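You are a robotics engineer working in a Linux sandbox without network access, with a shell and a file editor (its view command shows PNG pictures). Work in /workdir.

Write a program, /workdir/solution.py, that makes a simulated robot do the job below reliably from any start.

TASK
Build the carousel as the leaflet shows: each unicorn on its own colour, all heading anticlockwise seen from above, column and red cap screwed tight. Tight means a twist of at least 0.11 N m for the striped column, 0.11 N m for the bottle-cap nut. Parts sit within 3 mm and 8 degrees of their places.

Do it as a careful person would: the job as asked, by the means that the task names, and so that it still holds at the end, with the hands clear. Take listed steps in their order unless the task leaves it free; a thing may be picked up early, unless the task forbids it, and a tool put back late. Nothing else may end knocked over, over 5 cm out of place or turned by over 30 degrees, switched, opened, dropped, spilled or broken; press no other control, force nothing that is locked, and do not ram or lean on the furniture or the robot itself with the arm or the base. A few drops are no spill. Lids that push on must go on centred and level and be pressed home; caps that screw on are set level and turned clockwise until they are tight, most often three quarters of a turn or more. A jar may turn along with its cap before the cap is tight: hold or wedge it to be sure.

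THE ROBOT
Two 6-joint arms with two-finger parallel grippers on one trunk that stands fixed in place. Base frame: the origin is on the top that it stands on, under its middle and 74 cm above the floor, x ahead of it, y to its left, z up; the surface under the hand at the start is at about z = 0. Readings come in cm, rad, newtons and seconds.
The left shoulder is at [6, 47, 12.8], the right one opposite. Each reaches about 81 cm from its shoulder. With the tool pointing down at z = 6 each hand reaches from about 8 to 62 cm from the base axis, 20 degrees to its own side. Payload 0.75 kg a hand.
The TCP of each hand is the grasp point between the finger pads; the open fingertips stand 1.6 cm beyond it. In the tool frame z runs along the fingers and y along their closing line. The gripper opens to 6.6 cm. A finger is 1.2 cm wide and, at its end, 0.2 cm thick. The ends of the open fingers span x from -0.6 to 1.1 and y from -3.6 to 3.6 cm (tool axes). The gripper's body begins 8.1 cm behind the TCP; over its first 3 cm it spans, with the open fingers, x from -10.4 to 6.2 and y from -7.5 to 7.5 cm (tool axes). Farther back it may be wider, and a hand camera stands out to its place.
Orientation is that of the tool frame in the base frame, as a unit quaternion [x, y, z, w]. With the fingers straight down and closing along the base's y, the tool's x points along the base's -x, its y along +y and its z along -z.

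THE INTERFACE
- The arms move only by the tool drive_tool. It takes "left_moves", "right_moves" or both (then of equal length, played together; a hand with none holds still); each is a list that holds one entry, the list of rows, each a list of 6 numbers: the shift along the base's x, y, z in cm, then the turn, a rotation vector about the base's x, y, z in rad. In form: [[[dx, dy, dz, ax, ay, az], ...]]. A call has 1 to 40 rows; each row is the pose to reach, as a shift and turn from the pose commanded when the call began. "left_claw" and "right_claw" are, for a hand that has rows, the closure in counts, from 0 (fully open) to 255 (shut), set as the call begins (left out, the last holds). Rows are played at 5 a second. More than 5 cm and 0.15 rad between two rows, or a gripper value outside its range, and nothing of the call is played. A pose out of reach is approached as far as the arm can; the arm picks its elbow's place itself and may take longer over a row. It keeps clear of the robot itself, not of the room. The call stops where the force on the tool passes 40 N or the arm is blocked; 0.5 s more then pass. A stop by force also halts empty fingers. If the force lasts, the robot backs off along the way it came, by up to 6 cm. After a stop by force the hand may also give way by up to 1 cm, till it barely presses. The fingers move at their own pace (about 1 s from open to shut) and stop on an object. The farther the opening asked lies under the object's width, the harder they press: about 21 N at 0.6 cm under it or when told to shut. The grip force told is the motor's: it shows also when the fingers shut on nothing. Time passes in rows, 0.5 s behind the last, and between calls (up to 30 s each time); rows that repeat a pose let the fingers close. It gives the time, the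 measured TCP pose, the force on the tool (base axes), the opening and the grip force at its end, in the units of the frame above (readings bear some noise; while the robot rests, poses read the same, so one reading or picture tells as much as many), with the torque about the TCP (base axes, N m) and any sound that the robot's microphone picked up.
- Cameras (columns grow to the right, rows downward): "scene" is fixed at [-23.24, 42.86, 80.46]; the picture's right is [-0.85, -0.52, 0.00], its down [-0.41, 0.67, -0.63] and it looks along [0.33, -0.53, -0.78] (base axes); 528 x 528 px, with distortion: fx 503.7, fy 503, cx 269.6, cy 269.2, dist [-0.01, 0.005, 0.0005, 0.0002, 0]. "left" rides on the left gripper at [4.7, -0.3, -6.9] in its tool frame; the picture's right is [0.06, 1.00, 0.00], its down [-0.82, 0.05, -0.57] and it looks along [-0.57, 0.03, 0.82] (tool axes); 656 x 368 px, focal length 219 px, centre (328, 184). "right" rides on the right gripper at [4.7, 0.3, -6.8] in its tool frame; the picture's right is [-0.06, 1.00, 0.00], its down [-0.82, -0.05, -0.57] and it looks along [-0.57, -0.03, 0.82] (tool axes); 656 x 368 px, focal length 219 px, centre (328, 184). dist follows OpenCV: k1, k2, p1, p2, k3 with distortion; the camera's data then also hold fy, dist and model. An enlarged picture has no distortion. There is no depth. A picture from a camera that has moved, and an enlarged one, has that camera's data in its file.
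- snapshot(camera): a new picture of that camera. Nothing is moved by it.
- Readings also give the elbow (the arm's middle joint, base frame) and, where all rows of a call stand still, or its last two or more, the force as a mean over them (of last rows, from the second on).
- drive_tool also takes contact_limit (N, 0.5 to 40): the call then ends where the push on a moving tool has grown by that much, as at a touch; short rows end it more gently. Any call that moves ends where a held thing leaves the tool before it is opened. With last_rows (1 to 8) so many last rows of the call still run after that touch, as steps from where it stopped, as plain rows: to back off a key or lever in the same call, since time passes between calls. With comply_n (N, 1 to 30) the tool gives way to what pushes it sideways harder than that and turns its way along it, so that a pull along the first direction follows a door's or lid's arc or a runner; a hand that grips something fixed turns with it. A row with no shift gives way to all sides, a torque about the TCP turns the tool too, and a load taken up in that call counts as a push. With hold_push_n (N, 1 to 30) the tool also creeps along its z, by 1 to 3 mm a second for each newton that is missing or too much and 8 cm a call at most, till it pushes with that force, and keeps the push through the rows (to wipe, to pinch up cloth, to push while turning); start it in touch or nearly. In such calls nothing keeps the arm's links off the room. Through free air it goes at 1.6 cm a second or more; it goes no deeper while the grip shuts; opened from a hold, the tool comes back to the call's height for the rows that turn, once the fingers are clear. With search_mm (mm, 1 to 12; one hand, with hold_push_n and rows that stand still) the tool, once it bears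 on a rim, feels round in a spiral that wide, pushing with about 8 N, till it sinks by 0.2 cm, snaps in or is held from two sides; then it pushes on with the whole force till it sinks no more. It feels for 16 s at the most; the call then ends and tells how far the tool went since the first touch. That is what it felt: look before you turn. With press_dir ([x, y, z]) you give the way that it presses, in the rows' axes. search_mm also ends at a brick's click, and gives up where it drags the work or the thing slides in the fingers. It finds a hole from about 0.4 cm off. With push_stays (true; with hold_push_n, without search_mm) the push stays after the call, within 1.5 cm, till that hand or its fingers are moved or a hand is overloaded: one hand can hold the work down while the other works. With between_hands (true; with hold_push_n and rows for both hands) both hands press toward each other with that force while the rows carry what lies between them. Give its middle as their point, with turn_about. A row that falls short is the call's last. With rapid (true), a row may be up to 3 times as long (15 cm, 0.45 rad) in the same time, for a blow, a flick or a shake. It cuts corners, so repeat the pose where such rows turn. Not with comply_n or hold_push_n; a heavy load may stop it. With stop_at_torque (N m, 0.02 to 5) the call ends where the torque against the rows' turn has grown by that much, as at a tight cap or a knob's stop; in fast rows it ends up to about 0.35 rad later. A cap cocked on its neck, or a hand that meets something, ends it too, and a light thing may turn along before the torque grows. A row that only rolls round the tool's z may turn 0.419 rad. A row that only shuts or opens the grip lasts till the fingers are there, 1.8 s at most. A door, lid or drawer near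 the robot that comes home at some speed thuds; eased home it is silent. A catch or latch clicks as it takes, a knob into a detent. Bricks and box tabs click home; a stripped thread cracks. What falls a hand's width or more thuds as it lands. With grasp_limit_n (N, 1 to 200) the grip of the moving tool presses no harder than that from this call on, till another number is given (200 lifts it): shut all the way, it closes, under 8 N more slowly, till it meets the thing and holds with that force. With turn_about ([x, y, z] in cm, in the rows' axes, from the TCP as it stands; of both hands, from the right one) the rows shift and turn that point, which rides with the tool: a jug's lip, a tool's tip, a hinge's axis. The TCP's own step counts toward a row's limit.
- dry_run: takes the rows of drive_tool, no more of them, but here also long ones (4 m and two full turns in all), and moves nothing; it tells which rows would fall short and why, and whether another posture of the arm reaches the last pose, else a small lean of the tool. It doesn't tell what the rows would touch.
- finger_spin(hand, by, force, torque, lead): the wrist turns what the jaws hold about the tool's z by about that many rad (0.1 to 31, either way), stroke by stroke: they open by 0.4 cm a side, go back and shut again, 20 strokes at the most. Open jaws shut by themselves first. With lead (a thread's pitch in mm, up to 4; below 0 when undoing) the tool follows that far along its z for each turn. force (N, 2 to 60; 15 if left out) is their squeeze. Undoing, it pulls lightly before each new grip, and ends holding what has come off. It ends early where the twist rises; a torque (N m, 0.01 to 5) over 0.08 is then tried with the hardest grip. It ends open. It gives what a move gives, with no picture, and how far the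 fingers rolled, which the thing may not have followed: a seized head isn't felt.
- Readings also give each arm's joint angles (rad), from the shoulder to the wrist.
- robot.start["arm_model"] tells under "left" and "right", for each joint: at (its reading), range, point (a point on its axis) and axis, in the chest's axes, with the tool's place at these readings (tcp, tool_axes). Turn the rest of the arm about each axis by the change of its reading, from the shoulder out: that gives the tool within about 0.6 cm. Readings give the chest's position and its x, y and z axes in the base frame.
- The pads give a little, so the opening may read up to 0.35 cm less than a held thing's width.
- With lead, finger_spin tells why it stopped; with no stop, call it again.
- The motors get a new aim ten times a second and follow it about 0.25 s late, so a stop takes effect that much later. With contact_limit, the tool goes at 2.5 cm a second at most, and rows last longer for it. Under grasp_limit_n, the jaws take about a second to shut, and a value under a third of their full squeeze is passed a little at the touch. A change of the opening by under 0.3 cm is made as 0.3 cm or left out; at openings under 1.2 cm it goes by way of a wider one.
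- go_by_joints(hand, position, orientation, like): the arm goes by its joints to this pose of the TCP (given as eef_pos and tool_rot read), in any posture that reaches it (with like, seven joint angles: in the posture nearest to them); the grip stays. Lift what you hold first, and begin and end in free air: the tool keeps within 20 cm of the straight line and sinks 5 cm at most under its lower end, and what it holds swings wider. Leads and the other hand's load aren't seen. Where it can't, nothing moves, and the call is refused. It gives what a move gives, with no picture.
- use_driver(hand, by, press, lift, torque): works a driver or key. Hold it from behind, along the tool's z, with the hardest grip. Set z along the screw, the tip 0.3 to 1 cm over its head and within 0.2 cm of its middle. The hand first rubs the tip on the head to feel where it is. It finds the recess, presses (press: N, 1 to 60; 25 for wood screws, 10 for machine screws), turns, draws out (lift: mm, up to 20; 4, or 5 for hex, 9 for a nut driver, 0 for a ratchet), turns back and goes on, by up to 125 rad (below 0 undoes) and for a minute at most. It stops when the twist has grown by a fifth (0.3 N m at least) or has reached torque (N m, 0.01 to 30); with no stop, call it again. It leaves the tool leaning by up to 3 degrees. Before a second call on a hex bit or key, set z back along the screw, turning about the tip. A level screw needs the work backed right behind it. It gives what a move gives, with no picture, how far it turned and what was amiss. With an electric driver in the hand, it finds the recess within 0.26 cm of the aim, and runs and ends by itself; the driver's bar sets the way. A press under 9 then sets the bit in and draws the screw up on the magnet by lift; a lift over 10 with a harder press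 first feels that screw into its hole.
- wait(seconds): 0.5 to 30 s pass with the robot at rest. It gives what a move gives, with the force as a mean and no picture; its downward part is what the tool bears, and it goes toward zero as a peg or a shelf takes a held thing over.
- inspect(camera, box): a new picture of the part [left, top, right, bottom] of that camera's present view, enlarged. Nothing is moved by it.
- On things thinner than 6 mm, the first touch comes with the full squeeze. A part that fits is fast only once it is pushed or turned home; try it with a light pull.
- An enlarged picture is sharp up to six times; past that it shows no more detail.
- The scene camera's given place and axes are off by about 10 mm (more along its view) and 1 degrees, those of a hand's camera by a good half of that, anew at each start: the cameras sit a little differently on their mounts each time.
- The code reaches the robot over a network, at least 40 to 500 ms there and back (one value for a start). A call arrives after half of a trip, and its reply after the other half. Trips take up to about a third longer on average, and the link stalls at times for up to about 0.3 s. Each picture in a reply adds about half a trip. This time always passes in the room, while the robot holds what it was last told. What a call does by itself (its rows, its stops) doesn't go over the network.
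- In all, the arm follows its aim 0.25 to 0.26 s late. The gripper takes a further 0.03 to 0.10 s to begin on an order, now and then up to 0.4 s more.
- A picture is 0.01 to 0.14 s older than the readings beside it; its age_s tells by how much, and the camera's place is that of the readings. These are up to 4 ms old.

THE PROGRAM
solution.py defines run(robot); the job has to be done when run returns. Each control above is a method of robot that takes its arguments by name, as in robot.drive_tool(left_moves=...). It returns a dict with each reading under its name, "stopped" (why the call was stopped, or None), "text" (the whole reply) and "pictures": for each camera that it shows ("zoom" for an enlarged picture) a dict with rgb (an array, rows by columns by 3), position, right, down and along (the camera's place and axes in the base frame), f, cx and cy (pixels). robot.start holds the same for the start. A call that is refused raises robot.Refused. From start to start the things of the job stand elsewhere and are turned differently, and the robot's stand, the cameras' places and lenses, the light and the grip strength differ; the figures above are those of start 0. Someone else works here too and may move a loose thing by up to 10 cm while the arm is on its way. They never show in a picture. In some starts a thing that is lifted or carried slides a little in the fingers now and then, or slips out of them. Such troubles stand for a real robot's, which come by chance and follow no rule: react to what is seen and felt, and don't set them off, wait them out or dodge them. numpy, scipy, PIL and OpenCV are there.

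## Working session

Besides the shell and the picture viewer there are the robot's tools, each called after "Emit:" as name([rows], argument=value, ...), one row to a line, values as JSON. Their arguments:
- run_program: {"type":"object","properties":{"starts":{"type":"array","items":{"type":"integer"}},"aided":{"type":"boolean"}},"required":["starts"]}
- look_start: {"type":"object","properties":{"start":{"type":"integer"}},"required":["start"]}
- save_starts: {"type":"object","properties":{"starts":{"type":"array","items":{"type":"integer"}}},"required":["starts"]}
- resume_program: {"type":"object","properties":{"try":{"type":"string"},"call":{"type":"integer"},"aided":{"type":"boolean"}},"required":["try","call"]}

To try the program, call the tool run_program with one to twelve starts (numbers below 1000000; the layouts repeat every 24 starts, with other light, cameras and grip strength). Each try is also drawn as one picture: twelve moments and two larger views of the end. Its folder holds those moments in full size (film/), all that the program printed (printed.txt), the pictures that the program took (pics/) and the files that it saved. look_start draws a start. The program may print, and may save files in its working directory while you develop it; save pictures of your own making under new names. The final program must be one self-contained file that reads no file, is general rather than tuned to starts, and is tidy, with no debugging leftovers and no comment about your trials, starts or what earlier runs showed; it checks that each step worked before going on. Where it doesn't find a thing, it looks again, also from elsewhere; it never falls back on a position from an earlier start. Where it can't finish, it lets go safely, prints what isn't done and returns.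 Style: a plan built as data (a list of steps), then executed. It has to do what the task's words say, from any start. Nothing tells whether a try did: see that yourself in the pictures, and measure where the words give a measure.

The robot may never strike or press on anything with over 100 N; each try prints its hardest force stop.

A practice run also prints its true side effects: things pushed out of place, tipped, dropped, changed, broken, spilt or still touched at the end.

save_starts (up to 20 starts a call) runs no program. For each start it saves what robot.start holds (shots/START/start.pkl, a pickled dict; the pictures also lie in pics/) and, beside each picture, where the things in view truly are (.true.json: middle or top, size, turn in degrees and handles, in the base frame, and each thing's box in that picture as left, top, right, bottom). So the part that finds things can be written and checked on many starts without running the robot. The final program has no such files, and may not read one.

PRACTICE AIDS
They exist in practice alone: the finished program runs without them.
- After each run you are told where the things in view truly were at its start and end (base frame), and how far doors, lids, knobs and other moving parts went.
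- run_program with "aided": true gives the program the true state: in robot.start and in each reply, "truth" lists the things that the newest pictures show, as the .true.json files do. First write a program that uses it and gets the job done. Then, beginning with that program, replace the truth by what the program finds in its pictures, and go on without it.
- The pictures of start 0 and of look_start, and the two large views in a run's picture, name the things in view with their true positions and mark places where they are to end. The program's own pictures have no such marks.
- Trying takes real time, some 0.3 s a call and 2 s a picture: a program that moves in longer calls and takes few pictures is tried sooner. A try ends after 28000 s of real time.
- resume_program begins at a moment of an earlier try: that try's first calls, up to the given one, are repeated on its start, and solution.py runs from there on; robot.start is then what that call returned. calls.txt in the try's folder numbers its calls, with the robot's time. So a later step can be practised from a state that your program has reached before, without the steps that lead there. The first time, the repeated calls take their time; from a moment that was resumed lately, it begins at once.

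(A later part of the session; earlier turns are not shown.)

```bash
cd /workdir/s; wc -l *.py; cat f_job.py
```

```text
    96 a_geo.py
   250 b_vis.py
   342 c_parts.py
   374 d_arm.py
   199 dev.py
   263 e_cell.py
   549 f_job.py
    45 g_plan.py
     1 res.py
  2119 total


# ---------------------------------------------------------------- taking and placing

TIGHT = .11  # N m
PUSH = 15  # N; the hand leans down while it screws, so that the base does not turn along


class Job(Cell):
    """The moves that build the carousel."""

    def __init__(self, robot):
        super().__init__(robot)
        self.part, self.origin = None, None  # the part at hand, and where it was taken from
        self.watcher = None  # the arm that watches it
        self.misses = []  # the parts and tool poses with which taking has just failed

    def seat(self, part):
        """Where the part belongs."""
        if part in self.unicorns:
            return self.deck.T @ self.deck.slot(part.colour)
        return self.base.T @ pose(part.level * UP)

    def entry(self, part):
        """How far above its seat the part begins to engage."""
        if part in self.unicorns:
            return SLOT_TOP - .4
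        return (7.6 if part.level < 7.6 else self.column.level + 12.4) - part.level

    def height(self, part):
        """How far the part is above its seat."""
        return part.place[2] - self.seat(part)[2, 3]

    def stoop(self, part):
        """How far a unicorn leans forward in its slot, at the tip of its horn."""
        return part.size * rotvec(inv(self.seat(part)) @ part.T)[1]

    def marks(self, part):
        """The parts of the carousel by which the seat of this one is found."""
        if part in self.unicorns:
            return [self.deck]
        return {self.column: [self.base, self.deck], self.canopy: [self.deck, self.column],
                self.cap: [self.canopy, self.column]}.get(part, [self.base])

    # ------------------------------------------------------------ choosing

    def settings(self, arm, part, grip):
        """The part's poses at its seat that the hand can serve with this grip, best first, each after its mark."""
        room, seat, choices = self.gauge(arm, part.width + 1.2, [part], False), self.seat(part), []
        for T in [seat] if part.flat else [seat @ yawed(yaw) for yaw in range(0, 360, 15)]:
            tool = T @ inv(grip)
            q = arm.solve(raised(tool, self.entry(part) + 1.5))
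            if q is not None and arm.solve(tool, q) is not None and room(tool) > .2:
                choices.append((arm.ease(q) + min(room(tool), 2), T))
        return sorted(choices, key=lambda choice: -choice[0])

    def missed(self, T):
        """How often taking a part has just failed at about this tool pose."""
        return sum(norm(gap_to(T, miss) / np.repeat([3, .4], 3)) < 1 for _, miss in self.misses)

    def choose_grasp(self, arm, part):
        """The best tool pose for taking the part, in the part's frame, after a mark for how good it is."""
        room, choices, setting = self.gauge(arm, part.width + 1.6, [part], False), [], {}
        for grasp in part.grasps():
            T = part.T @ grasp
            gap = min(room(T), room(raised(T, 3)))
            q = arm.solve(T) if gap > .15 else None
            if q is not None and arm.solve(raised(T, 7), q) is not None:
                kind = tuple(np.round((grasp[:3, :3] if part.flat else grasp[2, :3]).ravel(), 2))
                if kind not in setting:
                    setting[kind] = max([mark for mark, _ in self.settings(arm, part, inv(grasp))], default=-20)
                mark = 2 * min(gap, 1.5) + arm.ease(q) + setting[kind] - (180 - tilt_of(T)) / 60 - self.missed(T)
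                choices.append((mark, grasp))
        return next(((mark, grasp) for mark, grasp in sorted(choices, key=lambda choice: -choice[0])
                     if mark > -9 and arm.clears_itself(part.T @ grasp)), (-9, None))

    def choose(self, parts):
        """The mark, hand, part and grasp with which one of these parts is best brought to its seat."""
        choices = [(mark - 3 * ramp(norm(part.place - arm.shoulder), 35, 65), arm, part, grasp)
                   for arm in self.arms for part in parts if norm(part.place - arm.shoulder) < 70
                   for mark, grasp in [self.choose_grasp(arm, part)] if mark > -9]
        return max(choices, key=lambda choice: choice[0], default=(-9, None, None, None))

    # ------------------------------------------------------------ seeing closely

    def refit(self, arm, part, reach=.7):
        """Looks at a part that should be near where it is believed to be."""
        view, outline = self.look(arm, part.frame(reach + .5)), self.outline([part], part.T)
        slack = .8 * reach, part.wobble if part in self.built else part.slack
        for ways in ((0 * UP, .6 * UP, -.6 * UP, *ring(4) * .8), ring(10) * 1.4):
            fit = best_fit([view], outline, [shifted(part.T, reach * way) for way in ways], slack, reach, .7)
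            if fit.share > .25 + reach / 5 and fit.support > 12:
                part.T = part.upright(fit.T) if part.thread and part in self.built else fit.T
                return
        raise Trouble(f'the {part.name} is not where it was')

    def fit_load(self, arm, views):
        """Finds the load's pose in views that are given in the tool frame. It may have slipped between the pads.

        A flat one can be all but hidden in both views, and is then taken to sit as it did."""
        part, pad = arm.load, pose((.35, 0, 1))
        part.T, grip = arm.tool @ arm.grip, part.squared(arm.grip) if part.flat else arm.grip
        starts = [pad @ pose(turn=(0, tip, 0)) @ inv(pad) @ grip for tip in np.radians([0, -8, 8, -18, 18, -30, 30])]
        starts += [shifted(grip, way) for way in ((-.7, 0, 0), (.7, 0, 0), (0, 0, .7), (0, 0, -.7), (0, 0, 1.4))]
        starts[1:1] = [grip @ yawed(turn) for turn in (-7, 7, -15, 15, -25, 25) if part is self.deck]
        fit = best_fit(views, self.outline([part], part.T), starts, part.play, .6, .6)
        if fit.share > .35:
            arm.grip = fit.T
        elif not part.flat:
            raise Trouble(f'the {part.name} is not in the hand as it should be')
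        part.T = arm.tool @ arm.grip

    def check_load(self, arm):
        """Sees with the hand's own camera how a round load sits in the fingers."""
        if not arm.load.flat:
            self.fit_load(arm, [self.look(arm, arm.load.frame(1)).moved(inv(arm.tool))])

    def watch(self, arm, points, mark, across, elevations):
        """Puts a hand where its camera sees these points and the mark, if it can along the line across."""
        middle, choices, scene = points.mean(0), [], moved(mark.T, mark.skin)
        for yaw in arm.heading(middle) + np.arange(-105, 106, 15):
            for elevation in elevations:
                for distance in (19, 23, 27):
                    poses = [arm.aimed(middle, yaw, elevation, distance, off) for off in (15, 30, 42)]
                    eye = moved(poses[0], arm.lens.T[:3, 3])
                    hidden = np.any([part.hides(moved(inv(part.T), points), moved(inv(part.T), eye), .12)
                                     for part in self.known()], axis=0).mean()
                    merit = (min(abs(bearing(yaw) @ across), .9) - 3 * hidden - distance / 50
                             - abs(elevation - elevations[0]) / 100)
                    choices += [(merit - k / 20 + arm.lens.sees(arm.lens.project(moved(inv(T), scene))).mean(), T)
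                                for k, T in enumerate(poses)]
        for T in self.free(arm, (T for _, T in sorted(choices, key=lambda choice: -choice[0])), 3):
            return self.travel(arm, T, opening=OPEN)
        raise Trouble(f'the {arm.side} hand finds no place to watch from')

    def watch_load(self, arm, across):
        """Puts the other hand where it sees the place at which the load goes on."""
        part = arm.load
        below = np.outer([-5.5, -5] if part.broad else [-1.6, -1, -.5, 0], UP)
        self.watch(self.other(arm), moved(raised(self.seat(part), self.entry(part) + 1.5), below), self.marks(part)[0],
                   across, (22, 14, 30))

    def register(self, view, parts, at):
        """The move that takes these parts of the carousel to where the view shows them, or None."""
        rock = .04 if parts == [self.deck] else .012
        slack = (.5, (rock, rock, .03 if self.deck in parts else .001))
        starts = [shifted(at, view.T[:3, :3] @ way) for way in (0 * UP, *ring(4) * .7)]
        starts += [self.deck.T @ yawed(turn) @ inv(self.deck.T) @ at for turn in (-7, 7, -14, 14) if self.deck in parts]
        fit = best_fit([view], self.outline(parts, at), starts, slack, .7, .66)
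        return fit.T @ inv(at) if fit.share > .5 and fit.support > 20 else None

    def measure(self, arm):
        """Sees from two sides how the held part stands to its seat. A broad one blocks its own hand's view."""
        part, marks, watcher, views = arm.load, self.marks(arm.load), self.other(arm), []
        for n, seer in enumerate((watcher if part.broad else arm, watcher)):
            if n and part.broad:
                self.watch_load(arm, unit(np.cross(UP, part.place - moved(watcher.tool, watcher.lens.T[:3, 3]))))
            view = self.look(seer, np.r_[marks[0].frame(.3), part.frame(.5)])
            move = self.register(view, marks, raised(self.seat(part), self.entry(part)))
            if move is None and seer is watcher:
                raise Trouble('the carousel is not where it was')
            if move is not None and seer is arm:
                self.put(self.base, move @ self.base.T)
                move = pose()
            if move is not None:
                views.append(view.moved(inv(move @ arm.tool)))
        self.fit_load(arm, views)

    def fit_seated(self, watcher, part, height):
        """Looks at a part that should sit that much above its seat. Gives the fit, and how far off that place it is."""
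        marks = self.marks(part)
        points = [moved(each.T, each.skin[::len(each.skin) // 12]) for each in [part] + marks[:part is self.canopy]]
        self.watch(watcher, np.concatenate(points), marks[0], part.T[:3, 1], (25, 35, 15))
        view = self.look(watcher, np.r_[marks[0].frame(.5), part.frame(.5)])
        move = self.register(view, marks, part.T)
        if move is None:
            raise Trouble('the carousel is not where it was')
        self.put(self.base, move @ self.base.T)
        seat = part.T = raised(self.seat(part), height) @ yawed(0 if part.flat else yaw_of(inv(self.base.T) @ part.T))
        slack = (.07, .07, .5), (.05, .05, part.slack[2] / 5)
        fit = best_fit([view], self.outline([part], seat), [raised(seat, z) for z in (0, .4, .9, 1.5)], slack, .4, .65)
        return fit, gap_to(seat, fit.T)

    def check_seat(self, watcher, part, height=0.):
        """Sees that a part that was let go sits at its seat, or that much above it. In doubt both hands have a look."""
        fits = []
        for arm in (watcher, self.other(watcher)):
            self.rest(self.other(arm))
            fit, miss = self.fit_seated(arm, part, height)
            if fit.share > .4 and abs(miss[2]) < .22 and norm(miss[3:5]) < .12:
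                return
            fits.append(fit)
        fit = max(fits, key=lambda fit: fit.share)
        if fit.share > .4:
            part.T = fit.T
        if fit.share <= .4 or not part.thread:
            self.built.remove(part)
        raise Trouble(f'the {part.name} does not sit in its place')

    def leaning(self, parts):
        """Looks how these unicorns stand in their slots. Gives those that lean forward."""
        arm, middle, views = self.watcher, self.deck.place + 3 * UP, []
        self.rest(self.other(arm))
        ways = [(arm.heading(middle) + arm.sign * turn, 52, 24) for turn in (-35, 15)]
        for view in self.views_of(arm, middle, 8.5, ways):
            move = self.register(view, [self.deck], self.deck.T)
            views += [] if move is None else [view.moved(inv(move))]
        for part in parts:
            seat = part.T = self.seat(part)
            starts = [seat @ pose(turn=(aside, forward, 0)) for forward in (0, .07) for aside in (0, -.08, .08)]
            fit = best_fit(views, self.outline([part], seat), starts, (.06, (.06, .06, .02)), .3, .85)
            part.T = fit.T if fit.share > .4 else seat
        return [part for part in parts if self.stoop(part) > .22]

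    # ------------------------------------------------------------ moves

    def close(self, arm, part):
        """Shuts the fingers on the part."""
        arm.set_opening(0)
        if not arm.holds(part):
            raise Trouble(f'the fingers missed the {part.name}')
        arm.load, arm.grip, part.held = part, part.squared(inv(arm.tool) @ part.T), True
        part.T = arm.tool @ arm.grip

    def take(self, arm, part, grasp):
        """Brings the fingers round the part, looking at it on the way, and shuts them."""
        self.rest(self.other(arm))
        self.misses.append((part, part.T @ grasp))
        was, top, room = part.place, part.clearance(grasp), self.gauge(arm, part.width + 1.6, [part], False)
        above = raised(part.T @ grasp, top + .5)
        lookouts = [raised(above @ pose((0, y, 0)), more) for more in (1.5, 4.5, 0) for y in part.asides]
        lookouts = (T for T in lookouts if all(room(between(T, above, share)) > .5 for share in np.arange(0, 1, .2)))
        self.travel(arm, next(self.free(arm, lookouts, 1), above), opening=OPEN)
        self.refit(arm, part)
        arm.set_opening(part.width + 1.6)
        arm.slide(raised(part.T @ grasp, top + .5), 1.5)
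        arm.settle(raised(part.T @ grasp, 2), .25)
        self.refit(arm, part, .4)
        arm.settle(part.T @ grasp, .15)
        self.close(arm, part)
        self.misses.clear()
        for other in self.unicorns if part.flat and part not in self.built else ():  # their board may have slid
            if other is not part and other not in self.built:
                other.T = shifted(other.T, (part.place - was) * [.7, .7, 0])

    def pick(self, arm, part, grasp):
        """Takes the part and draws it straight up out of whatever it stands in."""
        self.take(arm, part, grasp)
        self.origin = part.T
        arm.play(arm.way_to(raised(arm.tool, 2), pace=.5) + arm.way_to(raised(arm.tool, 5), pace=1.2)[2:])
        self.check_load(arm)

    def let_go(self, arm):
        part, arm.load = arm.load, None
        part.held = False
        arm.set_opening(part.width + 1.6)

    def release(self, arm):
        """Lets go and draws the fingers clear of the part."""
        above = moved(arm.load.T, arm.load.skin)[:, 2].max() - arm.tool[2, 3] + TIP
        self.let_go(arm)
        self.rise(arm, np.clip(above, 2.5, 3.5))

    def rise(self, arm, height):
        """Goes straight up, as far as the arm reaches."""
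        paths = (arm.straight(arm.q, raised(arm.tool, share * height), 1.2) for share in (1, .6, .3))
        arm.play(next(filter(None, paths), [arm.q]))

    def bring(self, arm):
        """Carries the load over its seat, and the other hand to where it can watch. Gives the load's turn there."""
        part, watcher = arm.load, self.other(arm)
        self.rest(watcher)
        settings = self.settings(arm, part, arm.grip)
        if not settings:
            raise Trouble(f'the {arm.side} hand cannot bring the {part.name} to its place')
        turn, hover = inv(self.seat(part)) @ settings[0][1], raised(settings[0][1], self.entry(part) + 1.5)
        self.travel(arm, hover @ inv(arm.grip))
        self.check_load(arm)
        arm.settle(raised(hover, -.5) @ inv(arm.grip), .4)
        self.watch_load(arm, bearing(watcher.heading(part.place) + 45) if part.broad else arm.tool[:3, 1])
        return turn

    def line_up(self, arm, turn):
        """Brings the load close and straight above its seat."""
        part = arm.load
        for _ in range(5):
            self.measure(arm)
            goal = raised(self.seat(part) @ turn, self.entry(part) + .6)
            miss = gap_to(part.T, goal)
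            arm.settle(goal @ inv(arm.grip), .13)
            if norm(miss[:2]) < .3 and norm(miss[3:5]) < .035 and abs(miss[2]) < .6:
                return
        raise Trouble(f'the {part.name} cannot be lined up')

    def press_to(self, arm, seat, height, enough):
        """Tells whether the load has got down far enough, after a push to that height if it had not."""
        if self.height(arm.load) > enough - .15:
            arm.slide(raised(seat, height) @ inv(arm.grip), .4)
        return self.height(arm.load) < enough

    def gets_home(self, arm, seat):
        """Whether the load, once it has engaged, gets as far as it goes without being screwed."""
        part, deck = arm.load, self.deck
        if not part.flat:
            return part.thread > 0 or self.press_to(arm, seat, -.1, .3) or self.press_to(arm, seat, -.4, .6)
        move = self.register(self.look(arm, deck.frame(.3)), [deck], deck.T)
        if move is not None:  # the deck rocks under the hand, and rights itself afterwards
            self.put(deck, shifted(deck.T, (moved(move, deck.place) - deck.place) * [1, 1, 0]) @ yawed(yaw_of(move)))
        return norm(gap_to(self.seat(part), part.T)[:2]) < .5 and self.height(part) < .8

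    def insert(self, arm, turn):
        """Lowers the load onto its stud or into its slot. If it lands on the rim, it is lifted and lined up anew."""
        part = arm.load
        entry = self.entry(part)
        for _ in range(5):
            self.line_up(arm, turn)
            seat = self.seat(part) @ turn
            arm.play(arm.way_to(*(seat @ pose((0, y, entry + z)) @ inv(arm.grip) for y, z in part.feel), pace=.24))
            if self.press_to(arm, seat, entry + part.feel[-1][1] - .4, entry - part.bite) and self.gets_home(arm, seat):
                return
            arm.slide(raised(seat, entry + 1) @ inv(arm.grip), .5)
        raise Trouble(f'the {part.name} does not go on')

    def deck_marks(self, waiting):
        """How well one of the waiting unicorns could be served, for each turn of the deck."""
        deck, marks = self.deck.T, {}
        for angle in range(-90, 91, 15):
            self.put(self.deck, deck @ yawed(angle))
            marks[angle] = self.choose(waiting)[0] - abs(angle) / 150
        self.put(self.deck, deck)
        return marks

    def best_turn(self, arm, hold, marks):
        """The best turn that a hand holding a unicorn at this tool pose can give the deck: mark, angle and path."""
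        room, deck, best = self.gauge(arm, 2, self.built + self.unicorns, False), self.deck.T, (-99, 0, [])
        for way in (-1, 1):
            q, path = None, []
            for angle in way * np.arange(0, 95, 5):
                T = deck @ yawed(angle) @ inv(deck) @ hold
                q = arm.solve(T, q)
                if q is None or room(T) < min(.4, .6 * room(hold)) or arm.solve(raised(T, 4), q) is None:
                    break
                path.append(q)
                if angle in marks:
                    best = max(best, (marks[angle] + arm.ease(q) / 3, angle, list(path)), key=lambda choice: choice[0])
        return best

    def turn_deck(self, arm, marks):
        """Turns the deck by the unicorn in the hand, so that the slot of one that is waiting gets easy to serve."""
        self.rest(self.other(arm))
        _, angle, path = self.best_turn(arm, raised(arm.tool, -.3 - self.height(arm.load)), marks)
        if angle:
            arm.play(path)
            self.put(self.deck, self.deck.T @ yawed(angle))

    def set_aside(self, waiting, least):
        """Sets a part aside, if that gets the mark for serving one of these above the least. Tells whether it did."""
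        for other in self.known(*self.built, *self.unicorns, *self.fixtures, *waiting):
            was, other.T = other.T, None
            (mark, _, freed, _), other.T = self.choose(waiting), was
            _, arm, _, grasp = self.choose([other]) if mark > least else (0, None, None, None)
            if arm is not None:
                spots = [T @ yawed(yaw) for T in self.bare_spot(arm, other, freed) for yaw in range(0, 360, 45)]
                room = self.gauge(arm, other.width + 1.6, [other], False)
                for T in spots:
                    if room(T @ grasp) > 1.5 and arm.solve(T @ grasp) is not None:
                        self.pick(arm, other, grasp)
                        self.origin = raised(T, -.1)
                        self.set_down(arm)
                        return True
        return False

    def bring_slot_round(self, waiting, least):
        """Turns the deck by a unicorn on it, if that gets the mark for serving a waiting one above the least."""
        marks = self.deck_marks(waiting)
        choices = [(self.best_turn(arm, T, marks)[0] - self.missed(T) - ramp(norm(T[:3, 3] - arm.shoulder), 40, 60),
                    arm, part, grasp)
                   for part in self.built if part.flat for arm in self.arms for grasp in part.grasps()
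                   for T in [part.T @ grasp] if self.gauge(arm, 2, [part], False)(T) > .55]
        mark, arm, part, grasp = max(choices, key=lambda choice: choice[0], default=(-9, None, None, None))
        if mark > least:
            self.take(arm, part, grasp)
            self.turn_deck(arm, marks)
            self.release(arm)
            part.T = self.seat(part)
            self.rest(arm)
            self.locate(arm)

    def nudge(self, part, more):
        """Tips a unicorn back onto its foot by its horn, and that much more."""
        choices = [(arm.ease(q) + min(room(T), 1.5), arm, prod) for arm in self.arms
                   for room in [self.gauge(arm, 0, [part], False)] for prod in part.prods() for T in [part.T @ prod]
                   for q in [arm.solve(raised(T, 4))] if q is not None and room(T) > .5]
        if not choices:
            raise Trouble(f'no hand can get at the {part.name}')
        _, arm, prod = max(choices, key=lambda choice: choice[0])
        before, beyond = shifted(prod, (.7, 0, 0)), shifted(prod, (-self.stoop(part) - more, 0, 0))
        self.rest(self.other(arm))
        self.travel(arm, raised(part.T @ before, 4), opening=0)
        self.refit(arm, part)
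        arm.settle(part.T @ before, .25)
        arm.slide(part.T @ beyond, .15)
        arm.play(arm.way_to(part.T @ before, raised(part.T @ before, 3), pace=.5))
        arm.set_opening(OPEN)
        self.watcher = arm

    def regrip(self, arm, part):
        """Takes a part that sits on its thread anew, with the wrist turned back."""
        self.let_go(arm)
        arm.wind_back()
        part.T = pose(part.upright(part.T)[:3, 3])
        self.refit(arm, part, .8)
        arm.settle(part.T @ part.grasp(yaw_of(arm.tool @ hand_pose((0, 0, 0), 0))), .17)
        self.close(arm, part)
        T = part.T
        self.put(self.base, yawed(yaw_of(self.base.T), part.place * [1, 1, 0]))
        part.T = T

    def take_to_screw(self, part):
        """Takes a part that sits on its thread from straight above, with the hand that reaches best."""
        choices = [(arm.ease(q * [1, 1, 1, 1, 1, 0]) - arm.clockwise * q[5] / 10, arm, grasp) for arm in self.arms
                   for grasp in map(part.grasp, range(0, 360, 10))
                   for q in [arm.solve(raised(part.T @ grasp, part.clearance(grasp) + .5))]
                   if q is not None and abs(q[5]) < ROLL]
        if not choices:
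            raise Trouble(f'no hand can turn the {part.name}')
        _, arm, grasp = max(choices, key=lambda choice: choice[0])
        self.take(arm, part, grasp)
        return arm

    def set_down(self, arm):
        """Puts the load back where it was taken from."""
        part = arm.load
        self.travel(arm, raised(self.origin, 3) @ inv(arm.grip))
        arm.settle(raised(self.origin, 2) @ inv(arm.grip))
        arm.slide(self.origin @ inv(arm.grip), .3)
        self.release(arm)
        part.T = self.origin

    # ------------------------------------------------------------ steps

    def holder(self):
        return next((arm for arm in self.arms if arm.load), None)

    def put_on(self, parts):
        """Takes the best placed of these parts to its seat, or goes on with that."""
        if self.part not in self.built:
            waiting, arm = [part for part in parts if part not in self.built], self.holder()
            if arm is None:
                choice = self.choose(waiting)
                if choice[0] < 0:
                    if not self.set_aside(waiting, choice[0] + 1.5) and waiting[0].flat:
                        self.bring_slot_round(waiting, choice[0] + 1.5)
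                    choice = self.choose(waiting)
                _, arm, self.part, grasp = choice
                if arm is None:
                    self.part = waiting[0]
                    raise Trouble(f'no hand can get at the {self.part.name}')
                self.pick(arm, self.part, grasp)
            turn = self.bring(arm)
            self.insert(arm, turn)
            self.built.append(self.part)
            if len(waiting) > 1:
                self.turn_deck(arm, self.deck_marks([part for part in waiting if part is not self.part]))
                if self.height(self.part) > .9:
                    self.built.pop()
                    raise Trouble(f'the {self.part.name} came out of its slot')
            if self.part is not self.column:
                self.release(arm)
                self.part.T = raised(self.seat(self.part) @ turn, self.part.thread)
                self.rest(arm)
            self.watcher = self.other(arm)
        if not self.holder():
            self.check_seat(self.watcher, self.part, self.part.thread)

    def screw(self, parts):
        """Screws a part down, stroke by stroke, and tightens it."""
        part = self.part = parts[0]
        if part not in self.built:
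            self.put_on(parts)
        arm = self.holder() or self.take_to_screw(part)
        self.rest(self.other(arm))
        for stroke in range(16):
            push = PUSH + np.clip(2 * (stroke - 5), 0, 7)
            seated = arm.spin(part.place * [1, 1, 0], push)
            self.regrip(arm, part)
            if seated and arm.wring(part.place * [1, 1, 0], push, TIGHT + .09) > TIGHT + .07:
                self.release(arm)
                self.rest(arm)
                part.T = self.seat(part)
                self.locate(self.other(arm))
                return self.check_seat(self.other(arm), part)
        raise Trouble(f'the {part.name} does not get tight')

    def straighten(self, parts):
        """Sets unicorns upright that lean forward in their slots, which takes their middles off their places."""
        leaning = self.leaning(parts)
        for more in (0, .15, .3):
            for part in leaning:
                with suppress(Trouble):
                    self.nudge(part, more)
            leaning = leaning and self.leaning(parts)
        for part in leaning:
            print(f'The {part.name} still leans in its slot.')

    def clear_up(self, _):
        for arm in self.arms:
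            self.rest(arm)

    def get_clear(self):
        """Frees both hands and takes them to rest. A part that is carried stays in the hand."""
        for arm in self.arms:
            arm.anchor()
            if arm.load and (arm.load in self.built or not arm.holds(arm.load)):
                self.let_go(arm)
            elif not arm.load and arm.opening < 3.2:
                arm.set_opening(arm.opening + 1.6)
            if self.gauge(arm, arm.opening)(arm.tool) < 2.5:
                self.rise(arm, 6)
        for arm in sorted(self.arms, key=lambda arm: -arm.tool[2, 3] if not arm.load else 0):
            self.rest(arm)

    def recover(self):
        """After a mishap: gets clear, and looks where the carousel and the parts at hand are now."""
        self.get_clear()
        if self.holder() and self.holder().load is not self.part:
            self.set_down(self.holder())
            self.get_clear()
        parts = [part for part in self.parts if part is self.part or part in dict(self.misses)]
        if parts:
            free = [arm for arm in self.arms if not arm.load]
            arm = min(free, key=lambda arm: norm(parts[0].place - arm.shoulder))
            self.locate(arm)
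            for part in parts:
                if part.flat and part in self.built:
                    part.T = self.seat(part)
                elif part not in self.built and not part.held:
                    with suppress(Trouble):
                        self.find_again(arm, part)

    def give_up(self):
        """Lets go of everything without a drop."""
        try:
            self.get_clear()
            if self.holder():
                self.set_down(self.holder())
                self.get_clear()
        except Trouble as trouble:
            print(f'The hands could not be cleared: {trouble}.')
```

```bash
cd /workdir/s; cat e_cell.py g_plan.py
```

```text
# ---------------------------------------------------------------- the table and the ways about it

BOARD = .6  # the top of the boards that the parts lie on

# How the left hand looks at the base: turn from its heading, elevation and distance. The right one mirrors that.
BASE_VIEWS = [(0, 60, 28), (0, 45, 38), (50, 58, 24), (0, 82, 21), (-55, 60, 24), (-130, 88, 24), (110, 80, 26),
              (0, 55, 26)]
# How it looks over its side of the table: at x and y, toward which yaw and from which elevation.
TABLE_VIEWS = [(12, 22, -90, 68), (10, 25, -175, 60), (12, 26, 90, 75), (18, 24, -5, 60)]


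class Cell:
    """Both arms, and what is known of the parts on the table."""

    def __init__(self, robot):
        readings = dict(robot.start)
        self.arms = [Arm(robot, readings, side) for side in ('left', 'right')]
        self.base, self.deck, self.canopy, self.column = Base(), Deck(), Canopy(), Column()
        self.unicorns, self.cap, self.spacer = [Unicorn(colour) for colour in COLOURS], Cap(), Spacer()
        self.parts = [self.base, self.deck, self.canopy, self.column, *self.unicorns, self.cap, self.spacer]
        self.fixtures = [Trunk()]
        self.fixtures[0].T = pose()
        self.built = [self.base]

    def other(self, arm):
        return self.arms[arm is self.arms[0]]

    def known(self, *but):
        return [part for part in self.parts + self.fixtures if part.T is not None and part not in but]

    def gauge(self, arm, opening, skip=(), moving=True):
        """A function that tells how far the hand keeps from all else at a tool pose.

        For a hand that is moving, its load, the table and the other arm count as well."""
        load = arm.load if moving else None
        cloud = [moved(part.T, part.skin) for part in self.known(load, *skip)] + [self.other(arm).body()] * moving
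        own = hand_pieces(opening) + ([moved(arm.grip, load.skin)] if load else [])
        cloud, own = np.concatenate(cloud), np.concatenate(own)
        ground = BOARD + (12.4 if self.column.T is None else 1.5) if moving else -9

        def room(T):
            near, X = moved(inv(T), cloud[norm(cloud - moved(T, [0, 0, -7])) < 20]), moved(T, own)
            leaflet = np.maximum(30 + X[:, 2] / 3 - X[:, 0], X[:, 2] - 27.5).min()
            gaps = [4, X[:, 2].min() - ground, leaflet if leaflet > 1 else np.exp((leaflet - 1) / 6)]
            if len(near):
                gaps.append(hand_distance(near, opening).min())
                gaps += [load.distance(moved(inv(arm.grip), near)).min()] if load else []
            return min(gaps)
        return room

    def rest_pose(self, arm):
        return hand_pose((19, 28 * arm.sign, 24), -70 * arm.sign)

    def way(self, arm, goal, room):
        """Joint readings along a short way to the goal that keeps clear of everything, or None."""
        start = arm.q
        ends = [(end[:3, 3], room(end)) for end in (arm.tool_at(start), arm.tool_at(goal))]

        @cache
        def sweep(a, b):
            """The least share of the wanted gap that the hand keeps from a to b, and its path, slow where narrow."""
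            worst, path, done, rows, gap = 1, [], 0, arm.rows(a, b), room(arm.tool_at(np.array(a)))
            while done < rows and worst > .3 and norm(np.subtract(b, a)) > .01:
                done = min(done + np.clip(gap / 2.5, .35, 1), rows)
                path.append(a + np.subtract(b, a) * done / rows)
                there = arm.tool_at(path[-1])
                gap, wanted = room(there), min(2.5, *(.8 * had + .2 * norm(there[:3, 3] - end) for end, had in ends))
                worst = min(worst, (gap + .01) / (max(wanted, 0) + .01))
            return worst, path

        def around(q, *distances):
            """Postures above and beside this one, each after the cost of going there."""
            steps = [far * way for far in distances for way in (UP, *unit(ring(6) + .6 * UP))[:7 if far else 1]]
            return [(2 * norm(step) - step[2], tuple(p)) for step in steps
                    for p in [arm.solve(shifted(arm.tool_at(q), step), q)] if p is not None]

        best, way, first, last = .3, None, around(start, 0, 2, 4, 8, 13), around(goal, 0, 2, 4, 8, 13)
        vias = [(0, []), (15, [tuple(arm.solve(self.rest_pose(arm)))])]
        vias += [(cost + 8, [q]) for cost, q in around((start + goal) / 2, 10)]
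        for _, stops in sorted((a + b + c, [tuple(start), p, *via, q, tuple(goal)])
                               for a, p in first for b, q in last for c, via in vias):
            legs = list(zip(stops, stops[1:]))
            if best < 1 and all(sweep(*leg)[0] > best for leg in legs[-1:] + legs):
                best, way = min(sweep(*leg)[0] for leg in legs), [q for leg in legs for q in sweep(*leg)[1]] or [goal]
        return way

    def travel(self, arm, T, opening=None):
        """Takes the hand to T through free air."""
        goal = arm.solve(T)
        way = None if goal is None else self.way(arm, goal, self.gauge(arm, opening or arm.opening))
        if way is None:
            raise Trouble(f'there is no free way for the {arm.side} hand')
        arm.trim *= 0
        if arm.play(way, opening=opening) or norm(gap_to(arm.tool, T)[:3]) > 3.5:
            raise Trouble(f'the {arm.side} hand was held up on its way')

    def rest(self, arm):
        if norm(gap_to(arm.tool, self.rest_pose(arm))) > 3:
            self.travel(arm, self.rest_pose(arm))

    def free(self, arm, poses, gap=1.5):
        """Those of the tool poses that the hand can take."""
        room = self.gauge(arm, OPEN)
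        return (T for T in poses if room(T) > gap and arm.solve(T) is not None)

    # ------------------------------------------------------------ seeing

    def look(self, arm, at=None):
        """A view with the other hand masked as well."""
        view, other = arm.look(at), self.other(arm)
        for piece in hand_pieces(other.opening):
            view.cover(moved(other.tool, piece))
        return view

    def outline(self, parts, T):
        """The outline of these parts in the frame T, without what other parts hide, as a function of the eye."""
        bodies = [(part, inv(T) @ part.T) for part in self.known()]

        def outline(eye):
            edges = []
            for part, local in bodies:
                if part in parts:
                    own = merged([edge.moved(local) for edge in part.outline(moved(inv(local), eye))])
                    X = np.concatenate([edge.X for edge in own])
                    hidden = np.any([other.hides(moved(inv(L), X), moved(inv(L), eye), .04)
                                     for other, L in bodies if other is not part], axis=0)
                    for edge, gone in zip(own, np.split(hidden, np.cumsum([len(edge.X) for edge in own]))):
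                        edge.shown &= ~gone
                    edges += own
            return edges
        return outline

    def put(self, part, T):
        """Notes a part's new pose. What is built moves as one."""
        if part in self.built and part.T is not None:
            move = T @ inv(part.T)
            for other in self.built:
                other.T = move @ other.T
        part.T = T

    def search(self, views, part, low, high):
        """The best pose of a part between two corners of the table, and how well the views bear it out."""
        built = part in self.built
        others = [other for other in self.known(part, *self.built * built) if other.broad]
        best, was, level = (0, 0, None), part.T, part.level if built else BOARD - .1
        for score, guess in candidates(views, part, (*low, level), (*high, level), others):
            self.put(part, guess)
            outline = self.outline([part], guess)
            near = [view for view in views if view.sees(view.project(part.frame(0))).mean() > .4]
            if near and score > .5 * best[1]:
                starts = [guess @ yawed(turn) for turn in ((0, -12, 12, 180) if len(part.turns) > 1 else (0,))]
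                starts += [shifted(guess, way) for way in ring(6) * max(part.size / 16, .6)]
                T = best_fit(near, outline, starts, (.7, part.slack), .7, .6).T
                fits = [Fit([view], outline, T, (.2, .02), .3) for view in near]
                share = sum(fit.support for fit in fits) / (sum(fit.sought for fit in fits) + 10)
                best = max(best, (share, score, T), key=lambda found: found[0] ** 2 * found[1])
        self.put(part, was)
        return best

    def find_again(self, arm, part):
        """Looks for a part around where it was, from more and more sides."""
        views, middle = [], np.r_[part.place[:2], max(3, part.level * (part in self.built))]
        for turn, elevation in ((0, 62), (60, 60), (-60, 60), (180, 80)):
            views += self.views_of(arm, middle, 12 + part.size / 2, [(arm.heading(middle) + turn, elevation, 32)])
            share, _, T = self.search(views, part, middle[:2] - 12, middle[:2] + 12)
            if share > .5:
                return self.put(part, T)
        raise Trouble(f'the {part.name} is nowhere to be seen')

    def locate(self, arm):
        """Finds the carousel, which may have been pushed or turned."""
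        self.find_again(arm, [part for part in self.built if part.broad][-1])

    def find_base(self, view):
        """The fit of the base in a view whose pose may be well off, or None."""
        guesses = [T for _, T in candidates([view], self.base, (8, -16, 0), (32, 16, 0), most=2)]
        fits = [Fit([view], self.base.outline, shifted(T, way), (2, (.08, .08, .001)), 1.5)
                for T in guesses for way in (0 * UP, 1.5 * UP, -1.5 * UP)]
        return max((fit for fit in fits if fit.share > .6), key=lambda fit: fit.merit, default=None)

    def calibrate(self, _):
        """Finds the base, and each arm's flaws from how the base's look changes with the posture."""
        sightings, offs = [], []
        for arm in self.arms:
            arm.anchor()
            self.rest(arm)
        for arm in self.arms:
            arm.find_mount()
            arm.set_opening(OPEN)
            for turn, elevation, distance in BASE_VIEWS:
                middle = 2 * UP + (self.base.place if sightings else [19, 0, 0])
                yaw = arm.heading(middle) + arm.sign * turn
                for T in self.free(arm, [arm.aimed(middle, yaw, elevation, distance + more) for more in (0, 4, 8)]):
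                    self.travel(arm, T)
                    view = self.look(arm, self.base.frame(3) if sightings else None)
                    arm.tint *= view.balance(middle + rings(60, (9.3, -2), (10, -2)))
                    fit = self.find_base(view)
                    if fit:
                        sightings.append((arm, view.q, inv(arm.tool_at(view.q)) @ fit.T))
                        offs = self.adjust(sightings)
                    break
            self.rest(arm)
            own = [off for off, seen in zip(offs, sightings) if seen[0] is arm]
            if len(own) < 4 or np.median(own) > 6:
                raise Trouble(f'the {arm.side} camera does not make out the base')

    def adjust(self, sightings):
        """Sets the flaws with which all sightings show one base flat on the table. Gives how far off each one is."""
        def misses(x):
            for arm, flaws in zip(self.arms, x[:24].reshape(2, 12)):
                arm.flaws = flaws
            seen = [arm.tool_at(q) @ T for arm, q, T in sightings]
            offs = [np.r_[(T[:3, 3] - [*x[24:], 0]) / .1, T[:2, 2] / .005] for T in seen]
            return np.concatenate(offs + [x[:24] / .03])
        arm, q, T = sightings[-1]
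        x = least_squares(misses, np.r_[self.arms[0].flaws, self.arms[1].flaws, moved(arm.tool_at(q), T[:3, 3])[:2]],
                          x_scale=np.repeat([.03, 1], [24, 2]), ftol=1e-3, loss='soft_l1', f_scale=1.5).x
        self.base.T = pose([*x[24:], 0])
        return norm(misses(x)[:-24].reshape(-1, 5))

    def views_of(self, arm, middle, radius, ways):
        """Views of a level patch from these directions: yaw, elevation and distance."""
        views = []
        for yaw, elevation, distance in ways:
            poses = [arm.aimed(middle, yaw, elevation + steeper, distance + more, 20)
                     for more in (0, 4, 8) for steeper in (0, 12)]
            for T in self.free(arm, poses):
                self.travel(arm, T)
                views.append(self.look(arm, middle + ring(8) * radius))
                break
        return views

    def bare_spot(self, arm, part, avoid):
        """A pose for the part on the bare table, near where it is and far from other parts."""
        places = np.array([(x, y * arm.sign, 0) for x in range(10, 33, 2) for y in range(10, 41, 2)], float)
        radius, score = norm(part.skin[:, :2]).max(), np.zeros(len(places))
        ways = [(arm.heading(places.mean(0)) + turn, 70, 33) for turn in (0, 60)]
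        for view in self.views_of(arm, (22, 25 * arm.sign, 3), 18, ways):
            uv = view.project(places[:, None] + rings(12, (radius / 2, 0), (radius + 1.5, 0)))
            score = np.maximum(score, (view.paint('grey')[view.pixels(uv)] * view.sees(uv)).mean(1))
        gaps = np.min([other.distance(moved(inv(other.T), places + UP)) for other in self.known(part)], axis=0) - radius
        marks = np.minimum(gaps, 5) + np.minimum(norm(places - avoid.place), 14) - norm(places - part.place) / 4
        return [pose(places[k]) for k in np.argsort(-marks) if score[k] > .9 and gaps[k] > 2]

    def survey(self, parts):
        """Finds the loose parts."""
        sides = []
        for arm in self.arms:
            sides.append([view for x, y, yaw, elevation in TABLE_VIEWS
                          for view in self.views_of(arm, (x, y * arm.sign, 3), 18, [(yaw * arm.sign, elevation, 33)])])
            self.rest(arm)
        for part in parts:
            found = [(*self.search(views, part, (-8, 24 * arm.sign - 20), (40, 24 * arm.sign + 20)), arm, views)
                     for arm, views in zip(self.arms, sides)]
            share, score, part.T, arm, views = max(found, key=lambda f: f[0] ** 2 * f[1])
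            if share < .4 and part.T is not None:
                ways = [(arm.heading(part.place) + turn, 55, 24) for turn in (-70, 0, 70)]
                views += self.views_of(arm, part.place + 2.5 * UP, 8, ways)
                share, score, part.T = self.search(views, part, part.place[:2] - 10, part.place[:2] + 10)
            if share < .2:
                raise Trouble(f'the {part.name} is nowhere to be seen')


# ---------------------------------------------------------------- the plan

UNICORNS = [f'{colour} unicorn' for colour in COLOURS]
ATTEMPTS = 5

# What is to be done, the step that does it, and the parts that it is about.
PLAN = [('finding the base', Job.calibrate, []),
        ('finding the parts', Job.survey, ['deck', 'canopy', 'column', *UNICORNS, 'cap', 'spacer']),
        ('spacer on the stud', Job.put_on, ['spacer']),
        ('deck on the spacer', Job.put_on, ['deck']),
        ('column on the stud', Job.put_on, ['column']),
        ('column screwed tight', Job.screw, ['column']),
        *[(f'{nth} unicorn on its colour', Job.put_on, UNICORNS)
          for nth in ('first', 'second', 'third', 'fourth', 'fifth')],
        ('unicorns upright', Job.straighten, UNICORNS),
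        ('canopy on the column', Job.put_on, ['canopy']),
        ('cap on the stud', Job.put_on, ['cap']),
        ('cap screwed tight', Job.screw, ['cap']),
        ('hands clear', Job.clear_up, [])]


def carry_out(job, step, names):
    """Does one step, again after each mishap. Tells whether it worked."""
    job.part = None
    for attempt in range(ATTEMPTS):
        try:
            if attempt:
                job.recover()
            step(job, [part for part in job.parts if part.name in names])
            return True
        except Trouble as trouble:
            print(f'Trouble: {trouble}.')
    return False


def run(robot):
    job = Job(robot)
    for n, (_, step, names) in enumerate(PLAN):
        if not carry_out(job, step, names):
            job.give_up()
            print('Not done:', '; '.join(goal for goal, _, _ in PLAN[n:]))
            return
    print('The carousel is built.')
```

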